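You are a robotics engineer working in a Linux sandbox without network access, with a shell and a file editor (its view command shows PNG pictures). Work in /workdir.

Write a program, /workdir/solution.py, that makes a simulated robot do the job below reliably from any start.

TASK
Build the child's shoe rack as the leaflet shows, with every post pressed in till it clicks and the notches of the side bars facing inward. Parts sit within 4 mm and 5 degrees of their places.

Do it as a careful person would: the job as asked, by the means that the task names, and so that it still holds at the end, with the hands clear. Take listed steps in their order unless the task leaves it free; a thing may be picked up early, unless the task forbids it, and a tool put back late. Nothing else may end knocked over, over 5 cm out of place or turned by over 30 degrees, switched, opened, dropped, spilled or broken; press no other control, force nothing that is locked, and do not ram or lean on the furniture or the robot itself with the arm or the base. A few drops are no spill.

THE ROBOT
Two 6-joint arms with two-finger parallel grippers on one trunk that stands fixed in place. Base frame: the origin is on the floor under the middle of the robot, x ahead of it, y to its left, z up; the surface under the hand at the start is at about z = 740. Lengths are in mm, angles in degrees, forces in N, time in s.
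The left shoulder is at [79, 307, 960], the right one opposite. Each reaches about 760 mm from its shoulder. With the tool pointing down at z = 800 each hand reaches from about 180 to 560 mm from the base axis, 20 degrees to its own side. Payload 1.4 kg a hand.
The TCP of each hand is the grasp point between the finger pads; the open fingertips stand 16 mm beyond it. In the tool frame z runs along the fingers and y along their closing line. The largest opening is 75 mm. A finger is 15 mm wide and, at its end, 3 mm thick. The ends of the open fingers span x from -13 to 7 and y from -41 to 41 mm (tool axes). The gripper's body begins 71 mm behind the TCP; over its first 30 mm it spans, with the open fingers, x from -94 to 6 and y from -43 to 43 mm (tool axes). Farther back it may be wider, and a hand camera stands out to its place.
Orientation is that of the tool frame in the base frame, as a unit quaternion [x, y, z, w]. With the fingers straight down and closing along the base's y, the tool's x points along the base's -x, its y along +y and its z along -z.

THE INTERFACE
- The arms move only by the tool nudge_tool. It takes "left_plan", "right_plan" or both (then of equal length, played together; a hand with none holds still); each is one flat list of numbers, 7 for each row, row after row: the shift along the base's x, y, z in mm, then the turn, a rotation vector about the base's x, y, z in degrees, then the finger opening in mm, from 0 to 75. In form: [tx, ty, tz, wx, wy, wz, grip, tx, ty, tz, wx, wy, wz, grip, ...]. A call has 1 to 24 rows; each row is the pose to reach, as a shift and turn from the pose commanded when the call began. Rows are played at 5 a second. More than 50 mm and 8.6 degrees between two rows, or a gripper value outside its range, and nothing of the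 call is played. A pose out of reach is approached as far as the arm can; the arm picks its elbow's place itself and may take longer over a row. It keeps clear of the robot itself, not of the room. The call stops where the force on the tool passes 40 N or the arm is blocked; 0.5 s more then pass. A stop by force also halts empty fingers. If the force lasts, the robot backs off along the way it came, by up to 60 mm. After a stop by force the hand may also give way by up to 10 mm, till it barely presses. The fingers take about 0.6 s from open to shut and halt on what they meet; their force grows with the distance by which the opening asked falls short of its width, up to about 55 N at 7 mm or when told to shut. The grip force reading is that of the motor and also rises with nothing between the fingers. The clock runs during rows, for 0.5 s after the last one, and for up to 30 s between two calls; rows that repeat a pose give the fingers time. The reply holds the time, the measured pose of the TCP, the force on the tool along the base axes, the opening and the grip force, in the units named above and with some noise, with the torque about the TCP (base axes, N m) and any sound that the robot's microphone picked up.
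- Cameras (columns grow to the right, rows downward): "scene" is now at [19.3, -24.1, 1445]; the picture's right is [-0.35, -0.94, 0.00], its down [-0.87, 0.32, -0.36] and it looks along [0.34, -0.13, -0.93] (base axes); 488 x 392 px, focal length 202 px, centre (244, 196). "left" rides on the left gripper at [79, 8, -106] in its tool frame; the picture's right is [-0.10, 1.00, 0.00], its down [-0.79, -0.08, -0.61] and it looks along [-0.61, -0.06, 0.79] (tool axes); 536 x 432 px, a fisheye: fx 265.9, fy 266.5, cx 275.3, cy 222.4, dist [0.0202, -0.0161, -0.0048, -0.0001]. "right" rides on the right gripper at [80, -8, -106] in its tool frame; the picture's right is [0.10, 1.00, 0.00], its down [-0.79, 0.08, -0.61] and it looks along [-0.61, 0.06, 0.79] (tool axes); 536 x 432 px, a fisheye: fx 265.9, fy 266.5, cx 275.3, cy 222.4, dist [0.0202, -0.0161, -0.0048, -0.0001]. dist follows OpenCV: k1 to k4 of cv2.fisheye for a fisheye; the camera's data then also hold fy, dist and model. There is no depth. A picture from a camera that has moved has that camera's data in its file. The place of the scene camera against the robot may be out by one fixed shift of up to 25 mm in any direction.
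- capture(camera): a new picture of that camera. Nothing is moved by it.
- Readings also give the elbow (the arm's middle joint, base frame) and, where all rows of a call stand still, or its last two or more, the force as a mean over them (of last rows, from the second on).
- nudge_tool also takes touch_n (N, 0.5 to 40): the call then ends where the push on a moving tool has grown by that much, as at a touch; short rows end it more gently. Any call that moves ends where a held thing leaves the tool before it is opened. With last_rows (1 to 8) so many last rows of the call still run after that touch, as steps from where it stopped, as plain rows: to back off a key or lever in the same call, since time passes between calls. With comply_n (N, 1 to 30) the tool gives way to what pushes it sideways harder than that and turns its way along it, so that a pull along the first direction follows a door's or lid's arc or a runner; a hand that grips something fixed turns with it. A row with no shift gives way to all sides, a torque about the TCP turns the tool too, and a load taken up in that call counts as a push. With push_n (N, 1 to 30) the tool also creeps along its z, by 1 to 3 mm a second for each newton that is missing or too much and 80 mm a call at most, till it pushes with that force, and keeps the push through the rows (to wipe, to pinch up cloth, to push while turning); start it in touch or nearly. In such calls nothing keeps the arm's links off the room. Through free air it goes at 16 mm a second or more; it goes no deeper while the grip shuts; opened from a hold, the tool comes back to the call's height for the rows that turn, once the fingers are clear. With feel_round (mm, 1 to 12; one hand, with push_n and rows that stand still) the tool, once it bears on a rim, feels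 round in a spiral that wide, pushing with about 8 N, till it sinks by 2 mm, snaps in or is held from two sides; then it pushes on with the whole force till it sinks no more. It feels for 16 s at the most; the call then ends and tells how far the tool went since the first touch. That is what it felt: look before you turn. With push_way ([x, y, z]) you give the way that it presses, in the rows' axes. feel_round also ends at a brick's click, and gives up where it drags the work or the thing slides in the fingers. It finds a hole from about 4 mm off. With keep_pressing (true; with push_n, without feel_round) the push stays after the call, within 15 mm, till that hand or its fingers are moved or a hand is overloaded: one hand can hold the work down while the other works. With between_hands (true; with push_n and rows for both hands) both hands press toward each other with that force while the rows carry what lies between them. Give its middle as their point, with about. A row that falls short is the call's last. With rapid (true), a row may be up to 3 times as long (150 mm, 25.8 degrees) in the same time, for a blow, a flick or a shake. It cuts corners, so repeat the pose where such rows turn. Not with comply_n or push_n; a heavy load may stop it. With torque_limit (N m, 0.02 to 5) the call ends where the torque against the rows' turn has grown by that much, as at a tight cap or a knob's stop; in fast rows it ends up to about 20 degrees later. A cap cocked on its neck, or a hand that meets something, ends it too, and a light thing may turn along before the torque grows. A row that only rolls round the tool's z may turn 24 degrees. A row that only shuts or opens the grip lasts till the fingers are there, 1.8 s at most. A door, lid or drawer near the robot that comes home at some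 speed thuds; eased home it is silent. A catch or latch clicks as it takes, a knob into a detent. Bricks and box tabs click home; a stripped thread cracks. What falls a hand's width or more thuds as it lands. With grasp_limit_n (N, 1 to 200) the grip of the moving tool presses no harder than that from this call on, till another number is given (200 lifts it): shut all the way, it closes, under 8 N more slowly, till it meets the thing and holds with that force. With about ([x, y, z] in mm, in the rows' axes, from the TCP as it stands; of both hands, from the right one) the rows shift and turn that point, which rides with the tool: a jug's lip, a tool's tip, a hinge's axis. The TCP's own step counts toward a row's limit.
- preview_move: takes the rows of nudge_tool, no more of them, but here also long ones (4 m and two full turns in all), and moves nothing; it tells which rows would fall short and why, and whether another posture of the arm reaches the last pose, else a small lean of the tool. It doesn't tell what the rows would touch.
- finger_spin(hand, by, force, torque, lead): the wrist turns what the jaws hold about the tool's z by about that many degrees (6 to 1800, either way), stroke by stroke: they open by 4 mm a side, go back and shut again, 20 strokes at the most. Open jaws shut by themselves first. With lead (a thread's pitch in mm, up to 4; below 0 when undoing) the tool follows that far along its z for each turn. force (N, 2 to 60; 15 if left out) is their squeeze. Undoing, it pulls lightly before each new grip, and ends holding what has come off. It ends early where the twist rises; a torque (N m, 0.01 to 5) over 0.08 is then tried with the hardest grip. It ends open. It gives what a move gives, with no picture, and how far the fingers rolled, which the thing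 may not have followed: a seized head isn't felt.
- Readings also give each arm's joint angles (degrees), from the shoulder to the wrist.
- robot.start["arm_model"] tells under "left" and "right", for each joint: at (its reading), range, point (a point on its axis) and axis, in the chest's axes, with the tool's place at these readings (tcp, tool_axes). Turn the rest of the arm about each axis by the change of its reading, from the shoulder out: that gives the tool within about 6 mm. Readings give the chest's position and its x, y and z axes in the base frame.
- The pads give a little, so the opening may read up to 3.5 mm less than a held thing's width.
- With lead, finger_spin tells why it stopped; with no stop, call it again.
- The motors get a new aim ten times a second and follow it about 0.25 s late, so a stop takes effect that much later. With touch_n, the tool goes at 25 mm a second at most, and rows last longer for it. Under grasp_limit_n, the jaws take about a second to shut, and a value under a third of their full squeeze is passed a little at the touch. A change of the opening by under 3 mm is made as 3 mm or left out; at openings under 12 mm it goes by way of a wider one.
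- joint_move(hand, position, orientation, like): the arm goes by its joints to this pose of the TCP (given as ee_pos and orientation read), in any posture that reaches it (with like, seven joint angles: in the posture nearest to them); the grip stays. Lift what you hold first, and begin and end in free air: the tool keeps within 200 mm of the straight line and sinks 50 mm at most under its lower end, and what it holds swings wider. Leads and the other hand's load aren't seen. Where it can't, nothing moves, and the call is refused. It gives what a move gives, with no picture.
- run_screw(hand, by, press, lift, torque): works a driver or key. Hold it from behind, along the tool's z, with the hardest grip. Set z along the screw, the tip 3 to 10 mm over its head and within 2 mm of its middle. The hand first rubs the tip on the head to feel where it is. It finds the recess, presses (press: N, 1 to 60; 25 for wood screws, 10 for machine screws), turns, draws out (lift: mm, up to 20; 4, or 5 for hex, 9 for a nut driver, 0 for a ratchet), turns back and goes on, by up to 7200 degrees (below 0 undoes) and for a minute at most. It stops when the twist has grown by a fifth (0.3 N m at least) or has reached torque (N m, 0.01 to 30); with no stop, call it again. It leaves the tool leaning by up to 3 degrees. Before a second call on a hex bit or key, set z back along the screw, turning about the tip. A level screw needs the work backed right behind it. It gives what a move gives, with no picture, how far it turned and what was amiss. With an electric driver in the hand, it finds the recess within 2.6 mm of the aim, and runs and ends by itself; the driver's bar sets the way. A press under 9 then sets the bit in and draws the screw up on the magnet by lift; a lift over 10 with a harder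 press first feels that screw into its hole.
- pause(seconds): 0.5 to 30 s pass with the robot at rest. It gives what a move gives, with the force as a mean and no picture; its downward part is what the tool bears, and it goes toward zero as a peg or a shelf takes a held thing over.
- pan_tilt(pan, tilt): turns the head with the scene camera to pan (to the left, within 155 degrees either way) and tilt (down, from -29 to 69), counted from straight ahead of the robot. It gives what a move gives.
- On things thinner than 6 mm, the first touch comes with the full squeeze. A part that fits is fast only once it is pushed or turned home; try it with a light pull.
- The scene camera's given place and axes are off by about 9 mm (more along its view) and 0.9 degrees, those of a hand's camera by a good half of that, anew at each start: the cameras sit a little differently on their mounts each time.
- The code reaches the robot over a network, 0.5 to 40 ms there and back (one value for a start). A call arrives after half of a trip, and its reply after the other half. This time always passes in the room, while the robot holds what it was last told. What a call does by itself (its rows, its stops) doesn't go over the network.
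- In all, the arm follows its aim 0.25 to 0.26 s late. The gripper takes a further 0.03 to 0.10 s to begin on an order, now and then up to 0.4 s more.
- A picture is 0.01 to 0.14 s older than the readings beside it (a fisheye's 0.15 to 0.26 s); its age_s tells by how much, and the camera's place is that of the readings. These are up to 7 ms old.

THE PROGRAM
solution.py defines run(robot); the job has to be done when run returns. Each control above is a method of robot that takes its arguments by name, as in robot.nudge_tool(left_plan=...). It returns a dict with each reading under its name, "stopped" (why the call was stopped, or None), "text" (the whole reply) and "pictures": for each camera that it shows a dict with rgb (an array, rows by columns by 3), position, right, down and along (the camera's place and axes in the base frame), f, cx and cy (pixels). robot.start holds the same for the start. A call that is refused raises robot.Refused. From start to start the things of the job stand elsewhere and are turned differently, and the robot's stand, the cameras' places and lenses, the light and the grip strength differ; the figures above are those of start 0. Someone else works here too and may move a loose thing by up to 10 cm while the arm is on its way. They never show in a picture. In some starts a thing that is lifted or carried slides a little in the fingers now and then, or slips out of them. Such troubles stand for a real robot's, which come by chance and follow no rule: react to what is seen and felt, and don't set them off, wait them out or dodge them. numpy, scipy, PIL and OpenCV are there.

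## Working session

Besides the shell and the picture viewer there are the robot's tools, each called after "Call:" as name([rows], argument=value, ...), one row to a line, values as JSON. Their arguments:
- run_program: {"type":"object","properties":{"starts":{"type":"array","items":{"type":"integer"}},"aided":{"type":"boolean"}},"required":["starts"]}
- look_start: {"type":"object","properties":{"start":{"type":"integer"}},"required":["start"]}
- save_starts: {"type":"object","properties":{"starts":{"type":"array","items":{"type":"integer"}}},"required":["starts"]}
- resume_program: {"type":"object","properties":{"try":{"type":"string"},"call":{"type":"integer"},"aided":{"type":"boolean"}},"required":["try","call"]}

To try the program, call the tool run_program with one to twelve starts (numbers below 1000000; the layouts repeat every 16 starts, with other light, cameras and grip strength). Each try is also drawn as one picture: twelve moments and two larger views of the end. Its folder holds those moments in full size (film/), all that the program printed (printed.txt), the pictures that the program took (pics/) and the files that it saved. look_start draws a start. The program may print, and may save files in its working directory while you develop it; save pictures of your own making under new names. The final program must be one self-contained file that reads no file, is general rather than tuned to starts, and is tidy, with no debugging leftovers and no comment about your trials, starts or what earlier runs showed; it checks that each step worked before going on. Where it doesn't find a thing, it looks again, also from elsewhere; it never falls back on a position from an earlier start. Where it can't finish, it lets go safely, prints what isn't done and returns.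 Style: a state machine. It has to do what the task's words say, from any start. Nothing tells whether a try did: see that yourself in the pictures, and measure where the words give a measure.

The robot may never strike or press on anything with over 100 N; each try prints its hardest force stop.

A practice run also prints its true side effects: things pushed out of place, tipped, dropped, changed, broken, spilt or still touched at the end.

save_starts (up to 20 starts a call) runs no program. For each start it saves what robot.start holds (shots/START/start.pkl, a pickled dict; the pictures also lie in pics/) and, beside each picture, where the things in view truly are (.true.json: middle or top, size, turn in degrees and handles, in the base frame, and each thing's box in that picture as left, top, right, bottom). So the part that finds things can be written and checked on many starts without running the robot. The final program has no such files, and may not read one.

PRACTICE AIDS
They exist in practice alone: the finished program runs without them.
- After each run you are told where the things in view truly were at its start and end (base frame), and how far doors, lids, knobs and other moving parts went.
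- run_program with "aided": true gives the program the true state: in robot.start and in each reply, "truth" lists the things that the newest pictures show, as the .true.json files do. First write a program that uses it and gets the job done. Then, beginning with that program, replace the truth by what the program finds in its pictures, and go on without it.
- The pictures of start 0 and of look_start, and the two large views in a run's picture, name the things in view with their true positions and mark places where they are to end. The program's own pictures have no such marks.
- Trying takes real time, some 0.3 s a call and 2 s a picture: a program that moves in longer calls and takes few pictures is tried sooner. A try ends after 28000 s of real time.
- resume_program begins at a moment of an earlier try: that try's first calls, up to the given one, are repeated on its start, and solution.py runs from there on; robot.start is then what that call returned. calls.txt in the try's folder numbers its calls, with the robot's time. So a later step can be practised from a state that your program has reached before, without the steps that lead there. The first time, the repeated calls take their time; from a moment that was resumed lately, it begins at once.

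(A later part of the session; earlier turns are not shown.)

```bash
cd /workdir; cat dev/trace.py; wc -l runs/018_start1/trace.txt; cat runs/018_start1/printed.txt | head -60
```

```text
np.set_printoptions(precision=1, suppress=True, linewidth=200)
NAMES = {'rail holder': HOLDER, 'bottom shelf': SHELF, 'rack post': POST, 'rack rail': RAIL, 'middle side bar': MIDDLE_BAR, 'top side bar': TOP_BAR}
LOG = open('trace.txt', 'w', buffering=1)
def log(*a): print(*a, file=LOG)
TIMES = collections.Counter()
class Proxy:
    def __init__(s, robot): s.robot, s.start, s.Refused, s.n, s.last, s.truth = robot, robot.start, robot.Refused, 0, None, None
    def __getattr__(s, name):
        def call(**kw):
            s.n += 1; t0 = time.time()
            r = getattr(s.robot, name)(**kw); TIMES[name] += time.time() - t0; TIMES[name + ' n'] += 1
            if r.get('truth'): s.truth = r['truth']
            if name == 'capture': s.last = r
            elif name == 'preview_move':
                if 'every row' not in r['text']: log('      PREVIEW', r['text'])
            else:
                ex = [l for l in r['text'].split('\n') if not l.startswith(('left_', 'right_', 'chest', 'head', 't:', 'truth')) and 'joints allow' not in l]
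                h = next((h for h in HANDS if h + '_plan' in kw), None)
                if h: log('      #%d t=%.0f' % (s.n, r['t']), h, len(kw[h + '_plan']) // 7, 'rows', np.array(r[h + '_ee_pos']), 'F', np.array(r[h + '_contact_force']), 'w', r[h + '_grip_width'], ' | '.join(ex)[:400])
            return r
        return call
def overlay(sight, view, fits, s=1.5):
    b = sight.belief; img = cv2.resize((255 * (view.rgb / 255) ** .8)[:, :, ::-1].astype(np.uint8), None, fx=s, fy=s, interpolation=cv2.INTER_CUBIC)
    for t in b.known():
        X = inv(b.camera(view.name)) @ b.where(t); P, o = sight.outline(view, t.kind, X, sight.surroundings(view.name, thing=t))
        for u in (view.pixels(apply(X, P)) + .5) * s - .5: cv2.circle(img, tuple(np.round(u * 16).astype(int)), 10, (255, 0, 255), -1, cv2.LINE_AA, 4)
        if t.kind in BARS:
            u = (view.pixels(apply(X, [[0, 0, 34], [22, 0, 34]])) * s).astype(int); cv2.line(img, tuple(u[0]), tuple(u[1]), (0, 255, 255), 1)
        if fits.get(t) and len(P):
            u = (view.pixels(apply(X, P.mean(0))) * s).astype(int); cv2.putText(img, '%d' % (100 * fits[t].share), tuple(u), 0, .45, (0, 255, 0), 1)
    return img
def truth_errors(job):
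    b, out = job.belief, []
    def mid(t): return apply(b.where(t), t.kind.shape.ball[:3] * (t.kind is not SHELF) + [0, 0, 13 * (t.kind is SHELF)])
    for t in [b.shelf] + ([job.move.part] if job.move else []) + ([b.things[2]] if job.seat.kind is RAIL else []):
        c = [np.array(x['centre']) for x in job.robot.truth or [] if NAMES.get(x['name']) is t.kind]
        if t.pose is not None and c: d = min((mid(t) - x for x in c), key=norm); out.append(f'{t.kind.name} {d}')
    return '; '.join(out)
FITS = {}
_follow, _look, _press, _hover = Sight.follow, Job.look, Arm.press, Job.hover
def follow(s, view, t):
    FITS[t] = f = _follow(s, view, t); return f
def look(s, hand):
    n = s.robot.n + 1; FITS.clear(); dump_obj(s, f'snaps/look{n:03d}.pkl'); t0 = time.process_time()
    v = _look(s, hand); b = s.belief
    log(f'    look #{n} {hand} {time.process_time() - t0:.1f}s known {len(b.known())}', ' '.join(f'{t.kind.name[:2]}{b.things.index(t)}:{f.share * 100:.0f}/{f.count}' for t, f in FITS.items() if f), '|', truth_errors(s))
    p = s.move and s.move.part
    if p and p.hand and s.move.action == 'fit': log('       misfit', s.misfit(p, b.shelf.pose @ s.seat.pose).ravel(), 'unsure %.2f' % s.unsure(p))
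    if s.robot.truth: pickle.dump(s.robot.truth, open(f'snaps/truth{n:03d}.pkl', 'wb'))
    if p and p.built: log('       seat misfit', s.misfit(p, b.shelf.pose @ s.seat.pose).ravel(), 'unsure z %.2f' % s.unsure(p, [2]))
    cv2.imwrite(f'over/{n:03d}.jpg', overlay(s.sight, v, FITS)); return v
def press(s, q, point, force): log('     press', force); _press(s, q, point, force)
def hover(s, arm, T, place, good=0.0):
    _hover(s, arm, T, place, good); log('       hovered', s.misfit(s.belief.held(arm.hand), place).ravel())
Sight.follow, Job.look, Arm.press, Job.hover = follow, look, press, hover
def wrap(name, f):
    def state(s):
        m = s.move
        if name not in ('recover',) or True: dump_obj(s, f'snaps/state{s.robot.n:03d}_{name}.pkl')
        log(f'#{s.robot.n} {name}: {s.seat.name}', (m.hand, round(float(m.cost), 1), m.tool[:3, 3], m.tool[:3, 2]) if m and name in ('pick', 'fit', 'hand_over', 'set_down') else '')
        try: return f(s)
        except Trouble as t: log('  TROUBLE', t); raise
    setattr(Job, name, state)
for _n in STATES: wrap(_n, getattr(Job, _n))
def run(robot):
    os.makedirs('snaps', exist_ok=True); os.makedirs('over', exist_ok=True); robot = Proxy(robot); t0 = time.time()
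    if RESUME:
        job = load_obj(RESUME, robot); name = os.path.basename(RESUME); robot.n = int(name[5:8])
        st = pickle.load(open('/workdir/shots/0/start.pkl', 'rb')); job.planner.fields = Planner(job.belief, job.room, job.sight, st).fields
        job.run(name[9:-4])
    else: Job(robot).run()
    print('calls', robot.n, 'real', round(time.time() - t0), {k: round(v) for k, v in TIMES.items()})
681 runs/018_start1/trace.txt
lower far right post, fit: the post doesn't go in
lower far right post, fit: the post or the shelf has moved
lower far right post: stopped in row 6 (left hand): the arm was blocked; the commanded pose is now the measured one
lower far right post, press: the post is not where it was
lower far right post, fit: the post or the shelf has moved
lower near rail, secure: the rail has not sunk into its place
upper far left post, choose: no hand can bring a post there
upper far left post, choose: no hand can bring a post there
upper far left post, choose: no hand can bring a post there
upper far left post, choose: no hand can bring a post there
upper far left post, choose: no hand can bring a post there
upper far left post, choose: no hand can bring a post there
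upper far left post, choose: no hand can bring a post there
upper far left post, choose: no hand can bring a post there
upper far left post, choose: no hand can bring a post there
upper far left post, choose: no hand can bring a post there
upper far left post, choose: no hand can bring a post there
Not done: upper far left post, upper far right post, upper near left post, upper near right post, left top bar, right top bar, upper far rail, upper middle rail, upper near rail
calls 507 real 1925 {'preview_move': 142, 'preview_move n': 93, 'nudge_tool': 1412, 'nudge_tool n': 291, 'capture': 213, 'capture n': 123}
```

```bash
cd /workdir; grep -n "look 19[5-9]\|look 2\|^==\|STATE" runs/018_start1/trace.txt | head -5; sed -n 1,30p runs/018_start1/trace.txt | cut -c1-260; cat dev/common.py; cat dev/t34.py
```

```text
#0 survey: lower far left post 
      #2 t=2 left 9 rows [ 302.8  469.4 1018.7] F [-4.9 -2.3 -3.4] w 75.0 
      #4 t=6 right 15 rows [ 299.9 -472.3 1019.9] F [ 0.6  0.2 -3. ] w 75.0 
      #7 t=9 left 9 rows [372.2 266.3 962.5] F [0.  0.6 1.3] w 75.0 
    look #8 left 1.6s known 11 sh0:95/411 to13:91/143 po1:92/72 po3:97/65 po7:90/82 po8:97/67 po5:98/58 po6:82/82 po4:100/39 | shelf [ 6.6  4.5 -0. ]
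      #10 t=14 left 13 rows [236.3 379.1 957.9] F [ 3.7 -0.8  1.5] w 75.0 
    look #11 left 0.8s known 13 sh0:86/145 to13:96/137 po1:56/57 po6:100/51 po10:100/54 po3:100/32 mi11:99/161 to14:81/147 | shelf [ 6.5  3.7 -0. ]
      #13 t=17 left 9 rows [352.5 467.4 916.3] F [ 0.2 -1.4  1.3] w 75.0 
    look #14 left 0.9s known 13 sh0:85/253 po1:57/80 to13:79/136 to14:96/112 po6:100/76 po5:98/44 po4:100/45 po10:82/17 po9:100/49 po8:100/49 po3:95/59 po7:100/36 mi11:100/14 | shelf [6.  4.5 0. ]
      #16 t=23 right 17 rows [ 419.5 -133.3  987. ] F [-4.5 -1.3 -2. ] w 75.0 
    look #17 right 0.5s known 13 sh0:99/373 po1:100/51 to14:97/62 po7:81/57 po3:100/22 po4:75/20 po5:100/12 | shelf [ 3.  -3.3 -0. ]
      #19 t=25 right 7 rows [ 402.6 -264.2  947. ] F [ 5.3 -0.2  1.5] w 75.0 
    look #20 right 0.9s known 20 sh0:99/349 ra2:65/131 ra16:91/98 ra15:92/64 ra17:97/99 ra18:97/99 ra19:99/99 ra20:71/92 | shelf [ 2.9 -3.6 -0.1]
      #22 t=28 right 6 rows [ 411.6 -326.6  955.3] F [ 4.6 -1.3  1.8] w 75.0 
    look #23 right 0.7s known 20 ra2:66/106 sh0:97/330 po1:100/72 ra17:53/99 ra16:89/83 ra18:49/99 ra19:60/99 ra20:59/99 ra15:100/26 po7:85/46 po3:100/40 po4:29/17 po5:23/44 po6:26/35 to14:94/33 to13:84/32 | shelf [ 1.6 -6.2 -0.1]
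      #24 t=32 left 7 rows [297.2 542.8 972.4] F [ 0.6  0.1 -2.2] w 75.0 
    look #25 left 0.5s known 20 po1:65/83 to13:85/139 mi11:99/117 sh0:92/62 to14:96/79 po5:100/46 po4:91/46 po3:94/47 po9:100/51 po8:100/51 po7:100/51 po6:100/60 | shelf [ 1.4 -6.7 -0.1]
      #27 t=36 left 14 rows [357.1 181.4 984. ] F [-4.2  2.1 -3.1] w 75.0 
    look #28 left 0.4s known 20 sh0:96/448 ra2:44/52 ra20:77/69 ra19:88/58 po7:95/63 ra18:77/57 ra17:79/57 ra16:72/29 ra15:43/21 po1:95/22 po3:100/21 | shelf [ 1.3 -5.8 -0.2]
      #30 t=40 left 13 rows [ 455.6  127.4 1004. ] F [-6.6  3.2 -4.5] w 75.0 
    look #31 left 0.4s known 20 sh0:97/279 po1:86/64 po3:95/55 ra20:96/47 po7:71/82 po4:80/30 po8:63/54 po5:88/25 po9:80/25 po10:94/52 ra19:81/42 to14:92/24 ra18:83/36 po6:100/20 ra17:77/30 ra16:70/23 ra15:67/18 ra2:65/49 | shelf [ 0.4 -3.9 -0.3]
      #33 t=44 left 17 rows [342.7 275.1 945.1] F [ 5.  -0.7  1.6] w 75.0 
    look #34 left 0.4s known 20 sh0:96/422 to14:99/133 po1:83/36 po3:100/65 po4:97/58 ra20:81/57 ra19:97/35 po7:96/67 po8:97/37 ra2:59/29 | shelf [ 0.6 -3.9 -0.3]
      #36 t=50 left 24 rows [349.4 417.9 983.1] F [-3.6 -2.4 -2.7] w 75.0 
      #37 t=51 left 3 rows [351.1 427.4 983.6] F [-4.  -3.4 -2.6] w 75.0 
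    look #38 left 0.4s known 21 po1:88/86 to13:97/141 mi11:100/126 po3:99/77 po4:99/82 po5:97/76 po7:97/74 po8:96/82 po9:99/82 po6:96/82 po10:86/76 mi12:92/140 | shelf [ 0.4 -3.5 -0.3]
#38 choose: lower far left post 
#38 pick: lower far left post ('left', 6.2, array([300.2, 390.9, 765. ]), array([-0.,  0., -1.]))
      #40 t=59 left 20 rows [294.9 391.1 817.6] F [-0.4  0.6  1.4] w 38.1 
    look #41 left 0.2s known 21 sh0:65/151 mi12:97/146 mi11:100/137 to14:91/115 to13:95/92 po1:86/14 | shelf [ 0.3 -3.1 -0.3]; middle bar [ 5.8 -0.7 -0.1]
import sys,pickle,subprocess,importlib,time,json,os
sys.path[:0]=['/workdir','/workdir/dev']
subprocess.run([sys.executable,'/workdir/build.py','/workdir/dev/lib.py','/workdir/dev/snap.py'],check=True)
from lib import *
import lib
from mont import mont
np.set_printoptions(precision=2,suppress=True,linewidth=200)
def overlay(sight,view,things=None,s=2,fits=None):
    b=sight.belief; img=cv2.resize((255*(view.rgb/255)**.8)[:,:,::-1].astype(np.uint8),None,fx=s,fy=s,interpolation=cv2.INTER_CUBIC)
    for t in things or b.known():
        X=inv(b.camera(view.name))@b.where(t); P,o=sight.outline(view,t.kind,X,sight.surroundings(view.name,thing=t))
        for u in (view.pixels(apply(X,P))+.5)*s-.5: cv2.circle(img,tuple(np.round(u*16).astype(int)),14,(255,0,255),-1,cv2.LINE_AA,4)
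        if t.kind in BARS:
            u=(view.pixels(apply(X,[[0,0,34],[22,0,34]]))*s).astype(int); cv2.line(img,tuple(u[0]),tuple(u[1]),(0,255,255),2)
        if fits and fits.get(t):
            u=(view.pixels(apply(X,P.mean(0) if len(P) else np.zeros(3)))*s).astype(int); cv2.putText(img,'%d'%(100*fits[t].share),tuple(u),0,.5,(0,255,0),1)
    return img
NAMES={'bottom shelf':SHELF,'rack post':POST,'rack rail':RAIL,'middle side bar':MIDDLE_BAR,'top side bar':TOP_BAR}
def errors(b,truth):
    out=[]
    for tr in truth:
        k=NAMES.get(tr['name']); c=[t for t in b.known() if t.kind is k]
        if k is None: continue
        if not c: out.append((tr['name'],None,None)); continue
        d=[apply(b.where(t),k.shape.ball[:3]*(k is not SHELF)+[0,0,13*(k is SHELF)])-tr['centre'] for t in c]; i=np.argmin(norm(np.array(d)))
        out.append((tr['name'],d[i],c[i]))
    return out
import glob
def snap(run,n,kind='look'):
    f=glob.glob(f'/workdir/runs/{run:03d}_*/snaps/{kind}{n:03d}*.pkl') if kind=='look' else glob.glob(f'/workdir/runs/{run:03d}_*/snaps/state{n:03d}_{kind}.pkl')
    job=load_obj(f[0]); st=pickle.load(open('/workdir/shots/0/start.pkl','rb')); job.planner.fields=Planner(job.belief,job.room,job.sight,st).fields
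    job.folder=os.path.dirname(os.path.dirname(f[0])); return job
def picture(folder,n):
    looks=sorted(glob.glob(f'{folder}/snaps/look*.pkl')); pics=sorted((f for f in glob.glob(f'{folder}/pics/*.png') if 'scene' not in f and '/000_' not in f),key=lambda f:int(os.path.basename(f).split('_')[0]))
    f=pics[len(pics)-len(looks)+looks.index(f'{folder}/snaps/look{n:03d}.pkl')]; p=json.load(open(f[:-4]+'.json')); p['rgb']=cv2.imread(f)[:,:,::-1]; return f[:-4].split('_')[-1],p
from common import *
# replay looks of a run with the present code
run=int(sys.argv[1]); ims=[]
for n in map(int,sys.argv[2:]):
    job=snap(run,n); b=job.belief; h,p=picture(job.folder,n); F={}
    f0=job.sight.follow
    def follow(v,t): F[t]=f=f0(v,t); return f
    job.sight.follow=follow
    class R:
        def capture(s,camera): return {'pictures':{h:p}}
    job.robot=R(); v=job.look(h)
    print(n,len(b.known()),' '.join(f'{t.kind.name[:2]}{b.things.index(t)}:{f.share*100:.0f}/{f.count}' for t,f in F.items() if f))
    ims.append(overlay(job.sight,v,s=1.5,fits=F))
mont(ims,'/workdir/v/a.png',2,1)
```

```bash
cd /workdir; awk 'NR>=60 && NR<=200' runs/018_start1/trace.txt | cut -c1-230
```

```text
      #66 t=98 left 8 rows [458.1 251.  865.5] F [ 0.6 -1.2  2.1] w 14.8 
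      #67 t=100 left 8 rows [457.6 251.5 865. ] F [ 0.2 -0.1  2.5] w 14.8 
      #68 t=102 left 8 rows [458.6 250.5 865.3] F [ 0.5 -0.6  2.7] w 14.8 
      #69 t=105 left 8 rows [457.5 251.2 864.9] F [ 0.3 -0.4  2.6] w 14.8 
       hovered [  0.2  -1.2 -23.1]
      #70 t=106 left 7 rows [456.6 251.1 843.4] F [-0.6 -0.6  4.3] w 14.8 
#70 secure: lower far left post 
     press 16
      #71 t=108 left 6 rows [452.5 251.2 839.3] F [-0.5  0.2 19.5] w 14.8 heard: snap
      #72 t=110 left 4 rows [456.4 249.5 842.8] F [-2.3  0.9  3.5] w 14.8 
      #73 t=111 left 2 rows [456.1 248.7 843. ] F [-0.2  0.2 -0.9] w 35.8 
      #74 t=112 left 6 rows [455.  251.  897.1] F [ 0.1  0.3 -2.9] w 35.8 
#74 choose: lower far left post 
#74 pick: lower far right post ('left', 1.0, array([464.6, 366.5, 846.1]), array([ 0.5,  0.1, -0.9]))
      #76 t=116 left 14 rows [461.4 373.4 898.3] F [ 0.1 -1.4  2. ] w 35.8 
    look #77 left 0.2s known 21 po1:85/81 to13:100/52 po4:90/82 po3:94/81 po5:95/77 po7:88/82 po6:94/82 po10:100/33 po8:96/73 po9:100/54 sh0:100/33 | shelf [-1.5 -5.4 -0.5]; post [ 4.6 -5.6  0.1]
      #78 t=119 left 8 rows [461.6 374.3 844.2] F [ 0.1 -1.2  2.4] w 35.8 
      #79 t=120 left 2 rows [461.6 374.5 843.9] F [-0.8 -1.1  4. ] w 14.8 
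      #80 t=122 left 7 rows [462.4 374.5 899.8] F [ 0.3 -0.9 -2.4] w 14.8 
#80 carry: lower far right post 
#80 fit: lower far right post ('left', 0.8, array([459.2, -67.6, 844.7]), array([ 0.5,  0. , -0.9]))
      #82 t=127 right 24 rows [ 379.  -410.1 1005.1] F [ 3.8 -1.1  2.1] w 75.0 
      #84 t=129 right 6 rows [ 311.8 -464.2 1021.2] F [ 3.7 -1.4  2.7] w 75.0 
      #86 t=135 left 24 rows [465.1 -59.2 884.8] F [ 6.6 -7.7  0.1] w 14.8 
      #87 t=136 left 2 rows [467.1 -60.4 887. ] F [ 6.5 -7.3  1.1] w 14.8 
    look #88 left 0.3s known 21 po4:76/62 ra20:85/40 ra19:81/43 ra18:77/39 ra17:100/32 ra16:100/26 ra15:65/20 sh0:98/108 ra2:57/56 | shelf [-1.2 -2.9 -0.5]; post [-1.4 -4.8  6.8]
       misfit [ -5.4   3.4 -47.7] unsure 1.25
      #90 t=142 right 24 rows [ 471.3 -183.5  846.1] F [-1.1 -0.6  1.9] w 75.0 
    look #91 right 0.4s known 21 sh0:94/295 po1:94/53 mi12:96/54 to14:91/102 ra19:69/58 ra20:45/74 ra18:90/29 to13:89/46 mi11:73/41 po4:58/33 po3:91/46 po9:29/38 po10:0/38 ra2:50/14 | shelf [-1.3 -3.5 -0.6]; post [-6.4 -5.7  9.7]
       misfit [ -2.6   2.6 -50.7] unsure 0.54
      #92 t=145 left 8 rows [470.4 -56.1 863.8] F [ 5.7 -5.3  0.8] w 14.8 
       hovered [ -0.3  -0.1 -26.2]
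    look #93 right 0.6s known 21 sh0:91/280 po1:100/63 mi12:96/53 to14:91/102 ra19:74/58 ra20:43/74 to13:100/47 mi11:78/41 ra18:65/31 po4:73/22 po3:93/45 po9:46/39 po10:0/38 ra2:43/14 | shelf [-1.2 -3.6 -0.6]; post [-7.  -5.4  8.7
       misfit [  0.9  -0.1 -25.7] unsure 0.70
      #94 t=148 left 8 rows [472.5 -56.2 864.7] F [ 4.1 -5.1  0.3] w 14.8 
       hovered [ -0.8  -0.2 -26.6]
      #95 t=150 left 8 rows [472.2 -56.6 846.2] F [ 1.8 -4.  11.7] w 14.8 
      #96 t=152 left 4 rows [473.1 -55.8 864.5] F [ 1.9 -2.8 -3.1] w 14.8 
    look #97 left 0.3s known 21 sh0:78/130 po4:71/55 ra20:81/47 ra19:49/41 ra18:50/34 ra17:44/16 ra2:32/53 | shelf [-1.6 -4.5 -8.6]; post [-8.2 -6.1  5.3]
       misfit [  2.1  -0.3 -22.2] unsure 2.00
      #98 t=154 left 8 rows [477.7 -58.  852.7] F [ 7.4 -6.8 -1.8] w 14.8 
      #99 t=156 left 8 rows [476.5 -58.9 865.6] F [ 5.2 -7.1 -0.8] w 14.8 
      #100 t=158 left 8 rows [475.6 -57.  863.8] F [ 5.9 -6.6 -1.8] w 14.8 
      #101 t=160 left 8 rows [478.7 -55.  873.1] F [ 6.1 -5.3  1.3] w 14.8 
       hovered [ -3.5  -0.9 -31.7]
    look #102 right 0.4s known 21 sh0:35/304 po1:75/48 mi12:87/53 to14:94/101 ra19:60/58 ra20:53/74 to13:98/46 mi11:85/41 ra18:87/31 po4:61/51 po3:2/48 po5:91/44 ra2:57/14 | shelf [-10.6  -1.7  -0.5]; post [-8.8 -5.8  6.1]
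       misfit [ -4.2  -0.9 -32. ] unsure 1.42
      #103 t=163 left 8 rows [473.3 -51.9 867.1] F [ 3.3 -4.   0.3] w 14.8 
      #104 t=165 left 8 rows [474.5 -52.8 866.2] F [ 4.6 -4.7  0.6] w 14.8 
      #105 t=167 left 8 rows [478.3 -57.5 866.9] F [ 6.2 -5.3  1.1] w 14.8 
      #106 t=170 left 8 rows [475.3 -55.7 866.4] F [ 5.1 -5.1  1. ] w 14.8 
       hovered [  1.1   0.3 -25.4]
      #107 t=172 left 8 rows [477.4 -58.7 846.5] F [ 2.6 -3.5 11.5] w 14.8 
      #108 t=173 left 3 rows [477.7 -58.5 853.6] F [-2.1  2.4 -0.1] w 14.8 
    look #109 left 0.2s known 21 sh0:97/135 po4:62/55 ra20:96/45 ra19:93/41 ra18:97/31 ra17:61/18 ra2:53/43 | shelf [-2.1 -3.8 -0.5]; post [-6.8 -5.4  9. ]
       misfit [ -1.2  -1.  -16.8] unsure 2.06
      #111 t=176 left 10 rows [479.3 -61.2 861.1] F [ 5.9 -5.5  0.7] w 14.8 
       hovered [ -0.8  -0.8 -22.2]
    look #112 right 0.4s known 21 sh0:92/277 po1:82/57 mi12:90/51 to14:95/106 ra19:66/58 ra20:80/74 to13:96/46 ra18:97/30 mi11:90/41 po4:78/40 po3:100/45 ra2:57/14 | shelf [-1.8 -3.8 -0.5]; post [-7.9 -4.9  8.5]
       misfit [ -0.3  -0.8 -22.2] unsure 1.06
       hovered [ -0.3  -0.8 -22.2]
      #113 t=178 left 7 rows [478.8 -61.1 849. ] F [ 5.7 -5.1  4.8] w 14.8 
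      #114 t=180 left 3 rows [478.8 -61.2 849.3] F [-6.1  5.7 -2.7] w 14.8 
    look #115 left 0.2s known 21 sh0:96/130 po4:68/50 ra20:96/45 ra19:76/42 ra18:100/33 ra17:67/18 ra2:53/43 | shelf [-1.3 -3.8 -1.5]; post [-7.7 -5.5  8.5]
       misfit [ -1.1  -0.5 -12.2] unsure 2.06
  TROUBLE the post doesn't go in
#115 recover: lower far right post 
      #116 t=181 left 3 rows [478.8 -60.9 862.9] F [-6.   5.7 -3.2] w 14.8 
#116 choose: lower far right post 
#116 carry: lower far right post 
#116 fit: lower far right post ('left', 3.0, array([471.8, -71.7, 837. ]), array([ 0.3, -0.3, -0.9]))
      #118 t=185 left 17 rows [474.8 -59.3 877.4] F [ 7.3 -6.8  1. ] w 14.8 
    look #119 left 0.2s known 21 ra2:69/77 ra20:52/63 ra19:59/73 po4:38/52 ra18:85/78 ra17:58/76 ra16:61/74 ra15:62/72 sh0:6/77 | shelf [-78.3 -17.7  -0.5]; post [-7.   0.7  7.7]
       misfit [  2.4  -6.  -36.4] unsure 5.89
      #121 t=188 right 9 rows [ 318.7 -101.2  820.1] F [ 4.2  0.1 -2. ] w 75.0 
    look #122 right 0.6s known 21 sh0:15/182 mi12:92/99 po1:91/47 ra20:41/75 to14:81/69 to13:69/32 mi11:88/41 ra19:0/19 po4:100/69 po3:76/50 po5:100/82 po9:90/39 po10:98/40 ra2:29/17 | shelf [-77.6 -18.   -0.5]; post [-1.8 -5.4 -0
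       misfit [ -1.7  -1.8 -28.3] unsure 8.00
      #124 t=192 right 8 rows [ 385.2 -215.   816.1] F [-3.3  0.8  1.2] w 75.0 
    look #125 right 0.5s known 21 ra2:52/87 sh0:57/154 mi12:99/89 ra18:53/83 ra17:58/74 ra19:49/84 ra20:66/79 ra16:84/38 po4:94/35 | shelf [-22.  -46.6   0.1]; post [-2.  -5.2 -1.9]
       misfit [-34.9 -44.5 -27.1] unsure 1.30
  TROUBLE the post or the shelf has moved
#125 recover: lower far right post 
#125 choose: lower far right post 
#125 carry: lower far right post 
#125 fit: lower far right post ('left', 2.1, array([ 433.3, -108.8,  845.9]), array([ 0.3, -0.3, -0.9]))
      #127 t=196 right 16 rows [ 310.5 -469.9 1021.2] F [ 0.6 -0.1 -1.9] w 75.0 
      #128 t=198 left 9 rows [ 438.1 -105.5  892.2] F [ 6.3 -7.6  1.7] w 14.8 
    look #129 left 0.4s known 21 ra2:56/105 ra19:41/71 ra18:36/74 ra20:94/68 ra16:51/90 ra17:47/81 ra15:46/99 po4:62/63 sh0:12/75 | shelf [-22.1 -46.7   0.1]; post [-4.8 -3.4 -0.5]
       misfit [  4.1   2.8 -41.4] unsure 2.32
      #131 t=204 right 17 rows [ 330.4 -152.5  860.3] F [ 3.   0.5 -1.3] w 75.0 
    look #132 right 0.4s known 21 sh0:52/383 mi12:99/128 po1:87/71 to14:77/140 ra20:45/82 to13:96/53 mi11:94/66 ra19:51/68 ra18:85/53 po4:100/51 po3:14/84 po5:100/58 po6:100/34 ra2:29/56 | shelf [-22.8 -45.3   0.2]; post [-3.9 -5.
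       misfit [  1.8   5.8 -40.9] unsure 1.43
      #134 t=206 right 6 rows [ 397.7 -212.2  868.2] F [-3.3  1.6  0.8] w 75.0 
    look #135 right 0.6s known 21 sh0:45/206 mi12:99/118 po1:95/86 to14:89/152 to13:98/42 mi11:87/62 ra20:62/71 ra19:40/65 ra18:82/44 po4:97/69 ra17:100/28 po7:90/82 po5:95/82 ra2:23/35 | shelf [-23.  -45.2   0.2]; post [-4.4 -6.3
       misfit [  2.    5.8 -41.2] unsure 1.42
      #137 t=209 right 6 rows [ 448.1 -212.9  855. ] F [-3.9  2.   0.8] w 75.0 
    look #138 right 0.5s known 21 sh0:53/135 mi12:91/92 po1:89/45 to14:96/153 to13:93/28 mi11:86/43 ra18:48/44 ra19:53/57 ra20:53/64 po4:85/53 ra17:67/12 po3:85/84 po5:98/82 po7:100/33 po6:15/39 ra2:15/40 | shelf [-19.4 -42.   -0.
       misfit [  5.7   9.4 -42.5] unsure 1.11
      #139 t=212 left 8 rows [443.  -93.3 872.2] F [ 5.6 -4.4  0.9] w 14.8 
      #140 t=214 left 8 rows [442. -93. 873.] F [ 5.6 -6.4  1. ] w 14.8 
      #141 t=216 left 8 rows [442.7 -93.9 873.1] F [ 5.7 -7.1  0.3] w 14.8 
       hovered [ -0.3  -0.7 -23.1]
    look #142 right 0.5s known 21 sh0:51/143 mi12:88/93 po1:80/45 to14:75/153 to13:100/29 mi11:70/43 ra18:52/46 ra19:84/56 ra20:58/64 po4:93/42 ra17:67/12 po3:43/84 po5:99/80 po7:100/33 po6:5/39 ra2:18/40 | shelf [-15.  -42.9   0.
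       misfit [  5.6  -2.1 -22.9] unsure 2.26
      #143 t=219 left 9 rows [450.  -98.2 878.8] F [ 4.9 -6.4  1.8] w 14.8 
      #144 t=221 left 8 rows [448.9 -94.1 870.4] F [ 7.1 -6.3 -0.2] w 14.8 
      #145 t=223 left 8 rows [450.4 -95.7 878.2] F [ 5.6 -5.8  0.7] w 14.8 
      #146 t=226 left 8 rows [450.2 -95.  876.2] F [ 4.1 -3.4  0.4] w 14.8 
       hovered [ -1.9  -0.8 -25.8]
      #147 t=227 left 7 rows [449.5 -95.3 849.7] F [0.5 0.1 1.5] w 14.8 
#147 secure: lower far right post 
     press 16
      #148 t=229 left 6 rows [445.  -90.3 834.3] F [ 2.6 -4.4 17.9] w 14.8 
     press 20
      #149 t=231 left 6 rows [443.5 -89.6 832.5] F [-0.9 -1.1 20.3] w 14.8 
     press 24
      #150 t=233 left 6 rows [443.1 -89.3 831.6] F [ 0.2 -1.7 23.7] w 14.8 
     press 28
      #151 t=235 left 6 rows [445.8 -93.5 838. ] F [-0.5 -1.   5.6] w 14.8 stops so far: 1 | stopped in row 6 (left hand): the arm was blocked; the commanded pose is now the measured one
      #152 t=236 left 4 rows [446.6 -93.9 839.8] F [-3.6  3.1 -1.2] w 14.8 stops so far: 1
      #153 t=237 left 2 rows [446.7 -93.9 839.9] F [-2.5  1.5  0.2] w 35.8 stops so far: 1
      #154 t=239 left 6 rows [441.3 -85.2 880.7] F [-0.3  0.8 -3.2] w 35.8 stops so far: 1
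#154 choose: lower far right post 
#154 press: lower far right post 
      #156 t=245 left 24 rows [ 294.9  468.8 1006.3] F [3.9 2.7 2. ] w 35.8 stops so far: 1
      #158 t=249 right 20 rows [ 448.4 -101.8  905.2] F [-0.6  1.2  2.9] w 36.1 stops so far: 1
    look #159 right 0.4s known 21 sh0:64/360 po1:92/90 to13:100/82 to14:62/88 po4:80/80 ra20:93/27 ra19:71/21 ra18:95/19 po7:77/47 po8:68/40 po5:88/76 po10:100/16 po3:12/48 ra2:52/44 | shelf [-21.8 -43.4  -0. ]; post [-13.8 -12.6 
       seat misfit [-0.2  0.3 -0.1] unsure z 0.29
      #160 t=252 right 9 rows [ 440.9 -103.   851.6] F [0.1 0.6 2.2] w 36.1 stops so far: 1
      #161 t=254 right 8 rows [ 438.7 -100.9  852.4] F [ 0.1 -0.3  2.9] w 36.1 stops so far: 1
      #162 t=255 right 2 rows [ 438.8 -100.7  852.4] F [-0.8  0.8  2.6] w 14.8 stops so far: 1
     press 16
      #163 t=257 right 6 rows [ 434.3 -101.   847.4] F [ 1.4  1.  18.2] w 14.8 stops so far: 1
     press 20
      #164 t=259 right 6 rows [ 432.7 -102.5  845.1] F [-0.3 -0.3 20.3] w 14.8 stops so far: 1
     press 24
      #165 t=261 right 6 rows [ 431.5 -102.3  841.6] F [ 2.2  0.3 23. ] w 14.8 stops so far: 1
     press 28
      #166 t=262 right 6 rows [ 430.7 -103.   839.8] F [ 1.3  1.2 25.9] w 14.8 stops so far: 1
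      #167 t=264 right 7 rows [438.1 -99.2 853.5] F [0.3 1.1 2.1] w 14.8 stops so far: 1
      #168 t=266 right 2 rows [438.1 -99.2 853.4] F [ 1.2  0.4 -0.4] w 35.8 stops so far: 1
```

```bash
cd /workdir; awk 'NR>=200 && NR<=440' runs/018_start1/trace.txt | grep -v "^      #.*rows" | cut -c1-250
```

```text
#169 choose: lower far right post 
#169 press: lower far right post 
    look #172 right 0.3s known 20 sh0:57/341 po1:85/46 mi12:100/107 to14:88/126 mi11:67/63 po4:4/78 ra20:89/38 po7:84/76 po5:73/15 po6:21/39 | shelf [-23.3 -45.   -0. ]; post [-15.2 -14.1   7.8]
       seat misfit [-0.2  0.3 -0.1] unsure z 0.29
    look #174 right 0.5s known 20 sh0:63/385 po1:85/47 mi12:100/114 to14:76/148 mi11:77/115 po4:21/80 po7:83/54 ra20:100/15 | shelf [-23.6 -45.2  -0.1]; post [-15.6 -14.3   7.8]
       seat misfit [-0.2  0.3 -0.1] unsure z 0.29
  TROUBLE the post is not where it was
#174 recover: lower far right post 
#174 choose: lower far right post 
#174 pick: lower far right post ('left', 1.3, array([474.5, 414.3, 846. ]), array([ 0.5,  0.1, -0.9]))
    look #177 left 0.5s known 20 po1:82/72 po5:78/64 po8:98/82 po7:89/82 po9:95/74 po10:98/46 po3:0/84 sh0:8/50 to13:100/26 | shelf [-23.7 -45.1  -0.1]; post [ 3.9 -7.   0.1]
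#180 carry: lower far right post 
#180 fit: lower far right post ('left', 1.8, array([ 433.1, -110.2,  846.5]), array([ 0.4, -0.3, -0.9]))
    look #186 left 0.9s known 21 ra2:47/74 ra20:77/53 ra19:86/63 po5:52/64 ra18:94/64 ra17:100/71 ra16:92/71 ra15:90/71 sh0:38/102 po6:89/102 | shelf [-23.8 -44.9  -0.1]; post [-6.1 -4.   1.5]
       misfit [ -1.1  -0.9 -40.9] unsure 9.76
    look #189 right 0.5s known 21 ra2:44/66 sh0:79/166 po1:91/90 to14:89/126 to13:90/31 mi11:90/59 ra18:95/59 ra19:43/63 ra17:65/49 ra20:67/66 mi12:77/35 ra16:94/36 ra15:77/26 po6:71/66 po5:97/39 po7:100/82 po4:98/82 | shelf [ -1.6 -10.4  -0.1]; post
       misfit [ 19.2  34.9 -39.4] unsure 1.26
  TROUBLE the post or the shelf has moved
#189 recover: lower far right post 
#189 choose: lower far right post 
#189 carry: lower far right post 
#189 fit: lower far right post ('left', 1.1, array([456.7, -73.4, 845.8]), array([ 0.1, -0.5, -0.9]))
    look #192 left 0.6s known 21 ra2:67/73 ra20:84/93 ra19:69/93 ra18:86/88 po5:69/62 ra17:94/78 ra16:95/65 ra15:74/73 po6:75/102 sh0:95/57 | shelf [-2.7 -4.8 -0.2]; post [-6.9 -5.6  0.9]
       misfit [  1.3   5.3 -42.5] unsure 4.60
    look #195 right 0.6s known 21 ra2:39/76 sh0:74/119 ra18:79/72 ra19:80/65 ra17:85/72 ra20:80/56 ra16:90/52 ra15:84/55 po6:51/102 po5:100/48 po3:100/76 | shelf [-2.4 -5.3 -0.3]; post [-6.5 -6.4  0.1]
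       misfit [  1.5   3.9 -41.8] unsure 0.49
       hovered [  0.2  -0.  -23. ]
    look #198 right 0.4s known 21 ra2:21/82 sh0:73/116 ra19:88/66 ra18:67/72 ra17:90/73 ra20:80/56 ra16:55/53 ra15:85/55 po6:42/102 po5:98/60 po3:100/71 | shelf [-2.4 -5.5 -0.3]; post [-7.3 -6.9 -0.6]
       misfit [  0.6  -0.5 -22.1] unsure 0.78
       hovered [  0.6  -0.5 -22.1]
#199 secure: lower far right post 
     press 16
#203 choose: lower far right post 
#203 pick: lower near left post ('left', 0.5, array([499.1, 308.3, 846.1]), array([ 0.5,  0. , -0.9]))
    look #206 left 0.2s known 21 sh0:69/144 po1:94/48 po7:91/82 po8:80/82 po9:95/82 po4:84/82 po10:91/82 po3:90/84 | shelf [-3.5 -5.8 -0.4]; post [ -30.  -152.5    0.2]
#209 carry: lower near left post 
#209 fit: lower near left post ('left', 0.3, array([489.5, 265.8, 844.7]), array([ 0.4,  0.2, -0.9]))
    look #212 left 0.2s known 21 sh0:76/189 po1:96/72 po7:84/64 to13:100/60 po8:89/82 po3:89/83 po9:94/82 po4:90/82 po10:93/82 | shelf [-3.5 -6.6 -0.5]; post [-118.6   67.3   47.3]
       misfit [-11.2  -4.6 -47.9] unsure 1.47
    look #216 right 0.2s known 21 sh0:83/209 po1:100/82 to14:64/149 to13:98/110 mi11:93/91 po3:93/83 po4:0/39 po10:82/22 | shelf [-2.7 -7.2 -0.7]; post [-119.2   67.6   46.2]
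       misfit [ -9.9  -5.3 -47.2] unsure 1.43
    look #219 right 0.3s known 21 sh0:93/191 po1:98/87 to13:100/115 mi11:96/89 to14:98/93 po3:93/83 po7:93/15 po4:98/66 po9:29/21 po10:29/14 | shelf [-2.8 -7.3 -0.7]; post [-126.1   64.3   43. ]
       misfit [  2.5   0.5 -43.7] unsure 1.74
    look #222 right 0.2s known 21 sh0:67/217 po1:97/70 po7:97/67 po3:100/84 po8:100/44 po4:100/82 po10:100/42 to14:80/20 | shelf [-3.1 -7.7 -0.7]; post [-126.5   64.3   42.2]
       misfit [  2.9   0.1 -43. ] unsure 1.29
       hovered [ -0.8   0.1 -24.8]
    look #224 right 0.4s known 21 sh0:53/206 po1:36/67 po7:100/62 po3:93/84 po8:43/44 po4:93/82 po10:88/43 to14:78/18 | shelf [ -7.9 -12.2  -0.8]; post [-122.8   65.2   23.7]
       misfit [ -5.2  -4.7 -24.5] unsure 1.73
       hovered [  0.   -0.8 -21.7]
    look #228 left 0.4s known 21 po1:99/74 sh0:86/142 po7:98/61 po8:95/82 po3:89/83 po9:95/82 po4:90/82 po10:85/82 to13:100/58 | shelf [-3.8 -7.6 -0.8]; post [-124.5   63.3   32.9]
       misfit [  1.1   1.1 -33.7] unsure 2.17
       hovered [  0.3  -0.7 -21.5]
    look #230 right 0.3s known 21 sh0:61/210 po1:94/66 po7:95/61 po3:100/84 po8:100/42 po4:98/82 po10:100/43 to14:100/17 | shelf [-3.6 -7.6 -0.8]; post [-124.4   65.5   20. ]
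       misfit [  3.    0.3 -20.9] unsure 1.11
       hovered [  0.4  -0.6 -22.2]
#232 secure: lower near left post 
     press 16
#236 choose: lower near left post 
#236 pick: lower near right post ('left', 0.4, array([486.4, 465.9, 846.3]), array([ 0.5,  0.1, -0.9]))
    look #239 left 0.2s known 21 po1:92/64 po4:84/82 po9:98/82 po8:93/82 po10:92/71 po3:100/84 po7:92/37 sh0:49/39 to13:100/12 | shelf [-0.9 -9.7 -0.7]; post [ 4.9 -6.8  0.5]
#243 carry: lower near right post 
#243 fit: lower near right post ('left', 0.3, array([333.4,   5.1, 846.2]), array([ 0.1, -0.5, -0.9]))
    look #248 left 0.3s known 21 sh0:93/151 mi12:99/81 ra20:71/78 po4:97/68 ra19:82/74 ra18:78/64 ra17:63/54 po5:58/83 ra16:78/27 ra15:73/26 ra2:70/60 | shelf [-1.8 -7.6 -0.8]; post [-5.3 -1.4  3.4]
       misfit [ -1.2   3.3 -45. ] unsure 1.14
    look #251 right 0.5s known 21 ra2:45/73 sh0:65/245 po1:76/55 mi12:92/49 ra20:90/60 ra19:85/53 ra18:85/52 ra17:85/52 to14:88/58 po4:92/71 ra16:73/41 po5:96/83 ra15:61/31 po7:100/69 po3:100/84 po8:100/44 po10:100/44 | shelf [-1.8 -8.1 -0.8]; post [
       misfit [ -1.3   5.2 -41.2] unsure 0.46
       hovered [  0.2  -0.6 -23.1]
    look #253 right 0.5s known 21 ra2:33/72 sh0:58/232 po1:55/51 mi12:72/46 ra20:89/55 ra19:83/53 ra18:81/52 ra17:85/52 to14:64/56 po4:86/64 ra16:65/40 po5:95/83 ra15:71/31 po7:91/23 po3:99/84 po8:100/17 po10:86/43 | shelf [-1.8 -7.9 -0.8]; post [-5.
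       misfit [  0.2  -0.5 -23.3] unsure 0.67
       hovered [  0.2  -0.5 -23.3]
#254 secure: lower near right post 
     press 16
#258 choose: lower near right post 
#258 pick: right middle bar ('left', 1.5, array([264.9,  53.2, 762.2]), array([ 0.2, -0.4, -0.9]))
    look #261 left 0.2s known 21 sh0:64/87 ra2:42/12 mi12:92/138 ra20:88/24 ra15:78/27 po5:34/38 po6:62/29 | shelf [-3.1 -6.7 -0.8]; middle bar [-2.4 -4.4 -0. ]
#266 carry: right middle bar 
#266 fit: right middle bar ('left', 0.2, array([389. , -32.2, 870.6]), array([ 0.4, -0.3, -0.9]))
    look #269 left 0.3s known 21 sh0:88/244 ra2:58/95 mi12:90/52 ra20:96/54 ra19:98/66 ra18:65/83 ra17:75/83 ra16:88/85 ra15:85/85 po4:74/47 po3:98/66 po6:53/102 | shelf [-1.9 -6.6 -0.8]; middle bar [-3.6 -5.5 -0.2]
       misfit [  1.1   1.9 -41.6   1.5   2.6 -41.5] unsure 0.77
    look #272 right 0.3s known 21 sh0:88/414 mi12:82/136 po1:90/48 to14:97/153 to13:98/108 mi11:89/128 po4:98/83 po5:96/83 po7:97/35 po3:100/62 | shelf [-2.  -7.5 -0.8]; middle bar [-3.1 -6.  -0.9]
       misfit [  0.3   1.4 -39.6   0.9   2.2 -40.1] unsure 0.50
       hovered [ -0.7  -0.6 -26.1  -0.6  -0.5 -25.9]
    look #276 right 0.4s known 21 sh0:88/414 mi12:74/148 po1:86/22 to14:96/156 to13:99/108 mi11:94/128 po4:96/83 po5:94/83 po7:95/20 po3:100/34 | shelf [-2.  -7.6 -0.8]; middle bar [-3.4 -6.  -1.2]
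       misfit [ -0.2  -1.3 -25.4  -0.1  -1.1 -25.6] unsure 0.65
       hovered [ -0.7   0.9 -22.   -0.8   0.7 -21.9]
    look #280 right 0.3s known 21 sh0:95/364 mi12:79/136 to14:96/142 to13:95/108 mi11:94/128 po4:100/61 po5:97/63 po7:100/28 po3:100/16 po10:97/33 | shelf [-2.5 -8.4 -0.8]; middle bar [-3.2 -4.7 -2. ]
       misfit [-2.2 -3.6  0.2 -1.8 -2.9  0.5] unsure 0.76
#280 secure: right middle bar 
     press 10
    look #285 left 0.3s known 21 sh0:85/242 ra2:49/105 mi12:99/107 ra20:70/77 ra19:79/82 ra18:66/82 ra17:92/83 ra16:92/85 ra15:92/85 po3:95/64 po6:50/102 | shelf [-1.6 -5.5 -0.8]; middle bar [-3.9 -4.4 -0.8]
       seat misfit [-0.5  0.8  0.5 -0.8  0.2 -0.5] unsure z 0.93
    look #286 right 0.3s known 21 sh0:94/358 mi12:80/157 to14:95/141 to13:99/108 mi11:93/128 po4:100/61 po5:92/61 po7:100/29 po3:100/45 po10:100/34 | shelf [-2.1 -7.5 -0.9]; middle bar [-3.9 -5.7 -1.3]
       seat misfit [-0.7  0.   0.8 -1.1 -0.7  0.1] unsure z 0.29
#286 choose: right middle bar 
#286 pick: left middle bar ('left', 2.6, array([291.1, 530.8, 761. ]), array([-0.2,  0.7, -0.7]))
    look #290 left 0.1s known 21 mi11:97/98 to13:98/86 | shelf [-2.2 -7.5 -0.9]; middle bar [ 8.4 -1.5  0.4]
#293 carry: left middle bar 
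#293 fit: left middle bar ('left', 0.4, array([554.5, 231.8, 865.7]), array([ 0.6, -0.4, -0.7]))
    look #298 left 0.4s known 21 sh0:72/156 mi11:79/38 mi12:94/54 po7:91/32 po5:91/57 ra20:100/15 ra15:53/15 po6:0/14 | shelf [-1.2 -7.3 -0.9]; middle bar [ 4.6 -9.  -3.5]
       misfit [ -1.6  -3.9 -42.2  -3.1  -6.3 -40.7] unsure 1.28
    look #301 right 0.2s known 21 po1:92/87 mi11:74/135 to13:100/121 to14:92/87 po7:77/83 po8:90/42 po3:91/65 po10:89/36 sh0:96/24 | shelf [-2.4 -7.2 -0.9]; middle bar [ 2.8 -8.6 -1.7]
       misfit [ -1.5  -4.2 -42.6  -2.6  -6.1 -42.2] unsure 0.72
       hovered [  0.    0.8 -22.6   0.3   1.2 -22.8]
    look #305 right 0.3s known 21 po1:85/82 mi11:74/132 to13:99/120 to14:99/84 po7:82/77 po8:100/28 po3:100/55 po10:82/17 sh0:50/22 | shelf [-2.6 -6.9 -0.9]; middle bar [ 1.3 -8.4 -3.5]
       misfit [  1.    1.6 -20.7   1.5   2.3 -20.2] unsure 0.81
       hovered [  0.5   0.6 -21.9   0.5   0.5 -22.2]
    look #309 right 0.2s known 21 po1:100/74 mi11:79/121 to13:100/120 to14:99/84 po7:95/61 po8:100/16 po3:100/35 sh0:95/20 | shelf [-2.7 -7.8 -0.9]; middle bar [ 1.4 -9.3 -2.7]
       misfit [-0.7  0.   0.2 -0.7 -0.   1.2] unsure 1.15
#309 secure: left middle bar 
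     press 10
    look #314 left 0.3s known 21 sh0:75/134 mi11:51/84 mi12:95/59 po5:100/59 ra20:100/15 ra15:47/15 | shelf [-2.9 -7.7 -0.9]; middle bar [ 1.5 -8.7 -2.9]
       seat misfit [-0.7 -0.4  0.8 -0.5 -0.1  3. ] unsure z 1.06
    look #315 right 0.3s known 21 po1:100/74 mi11:92/159 to13:100/120 to14:98/84 po7:90/62 po8:89/19 po3:100/35 po10:82/22 sh0:95/20 | shelf [-2.2 -8.2 -0.9]; middle bar [ 2.4 -9.1 -2.2]
       seat misfit [-0.6 -0.5  0.6 -0.6 -0.5  1.8] unsure z 0.41
#315 choose: left middle bar 
#315 pick: lower far rail ('left', 4.3, array([ 357.4, -149.8,  762.8]), array([ 0.3, -0. , -0.9]))
    look #322 left 0.3s known 21 ra2:53/74 sh0:75/310 ra20:86/76 mi12:100/24 ra18:90/59 ra17:37/65 ra19:91/47 ra16:43/72 ra15:42/65 po4:100/41 po5:48/48 po6:46/102 | shelf [-2.3 -7.9 -0.9]; rail [-8.3 -5.9  0.4]
#327 carry: lower far rail 
#327 fit: lower far rail ('left', 1.3, array([508.1,  72.2, 878.7]), array([ 0.4,  0.2, -0.9]))
    look #330 left 0.2s known 21 sh0:89/223 po1:97/70 to14:97/130 to13:100/113 po7:72/46 mi11:85/47 po9:32/41 po10:93/30 | shelf [-2.7 -7.5 -0.9]; rail [-2.1 -5.8 -0.1]
       misfit [ 34.  -18.1 -42.5  34.2 -18.3 -43.3] unsure 4.41
    look #333 right 0.5s known 21 ra2:58/121 sh0:90/251 mi12:80/98 po1:91/65 to14:96/160 to13:100/126 ra19:92/90 ra18:87/87 ra17:90/79 ra16:46/72 ra20:94/47 po4:69/51 ra15:51/63 po5:73/51 po7:98/60 po8:80/45 po6:90/59 mi11:100/42 po10:83/48 | shelf [
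       misfit [ 36.4 -15.1 -42.4  36.1 -14.9 -37.3] unsure 2.40
    look #336 right 0.4s known 21 ra2:65/134 sh0:81/187 mi12:78/69 ra19:89/90 ra18:95/95 ra17:44/86 ra16:41/79 ra20:97/31 ra15:50/72 po5:96/27 po6:60/60 | shelf [-1.8 -7.9 -0.9]; rail [-2.9 -9.5 -1.8]
       misfit [ 36.  -15.8 -41.3  35.8 -15.6 -36.9] unsure 1.85
    look #338 right 0.4s known 21 ra2:61/140 sh0:74/184 mi12:81/70 ra19:88/90 ra18:91/96 ra17:60/87 ra16:52/79 ra20:100/32 ra15:58/71 po5:89/27 po6:55/58 | shelf [-1.8 -7.8 -0.9]; rail [-3.1 -9.2 -2.3]
       misfit [ 36.2 -16.  -40.9  35.9 -15.8 -36.6] unsure 1.75
       hovered [ -0.8  -0.9 -18.5   0.3  -1.6 -19.5]
    look #343 right 0.3s known 21 ra2:66/140 sh0:80/184 mi12:80/71 ra19:79/90 ra18:88/95 ra17:51/87 ra20:98/42 ra16:51/79 ra15:52/71 po5:93/27 po6:56/59 | shelf [-1.7 -7.8 -0.9]; rail [-3.1 -9.8 -2.5]
       misfit [ -1.8  -1.7 -17.5  -0.1  -2.8 -21.4] unsure 1.83
       hovered [  0.8  -0.7 -22.2   1.3  -1.  -22. ]
    look #346 right 0.5s known 21 ra2:65/139 sh0:97/183 mi12:84/69 ra19:93/90 ra18:96/96 ra17:45/86 ra20:87/38 ra16:38/79 ra15:65/71 po5:93/27 po6:56/59 | shelf [-1.7 -7.6 -0.9]; rail [-2.6 -9.7 -2.1]
       misfit [ 0.4 -0.1 -0.6  0.9 -0.4 -1.2] unsure 3.55
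#346 secure: lower far rail 
```

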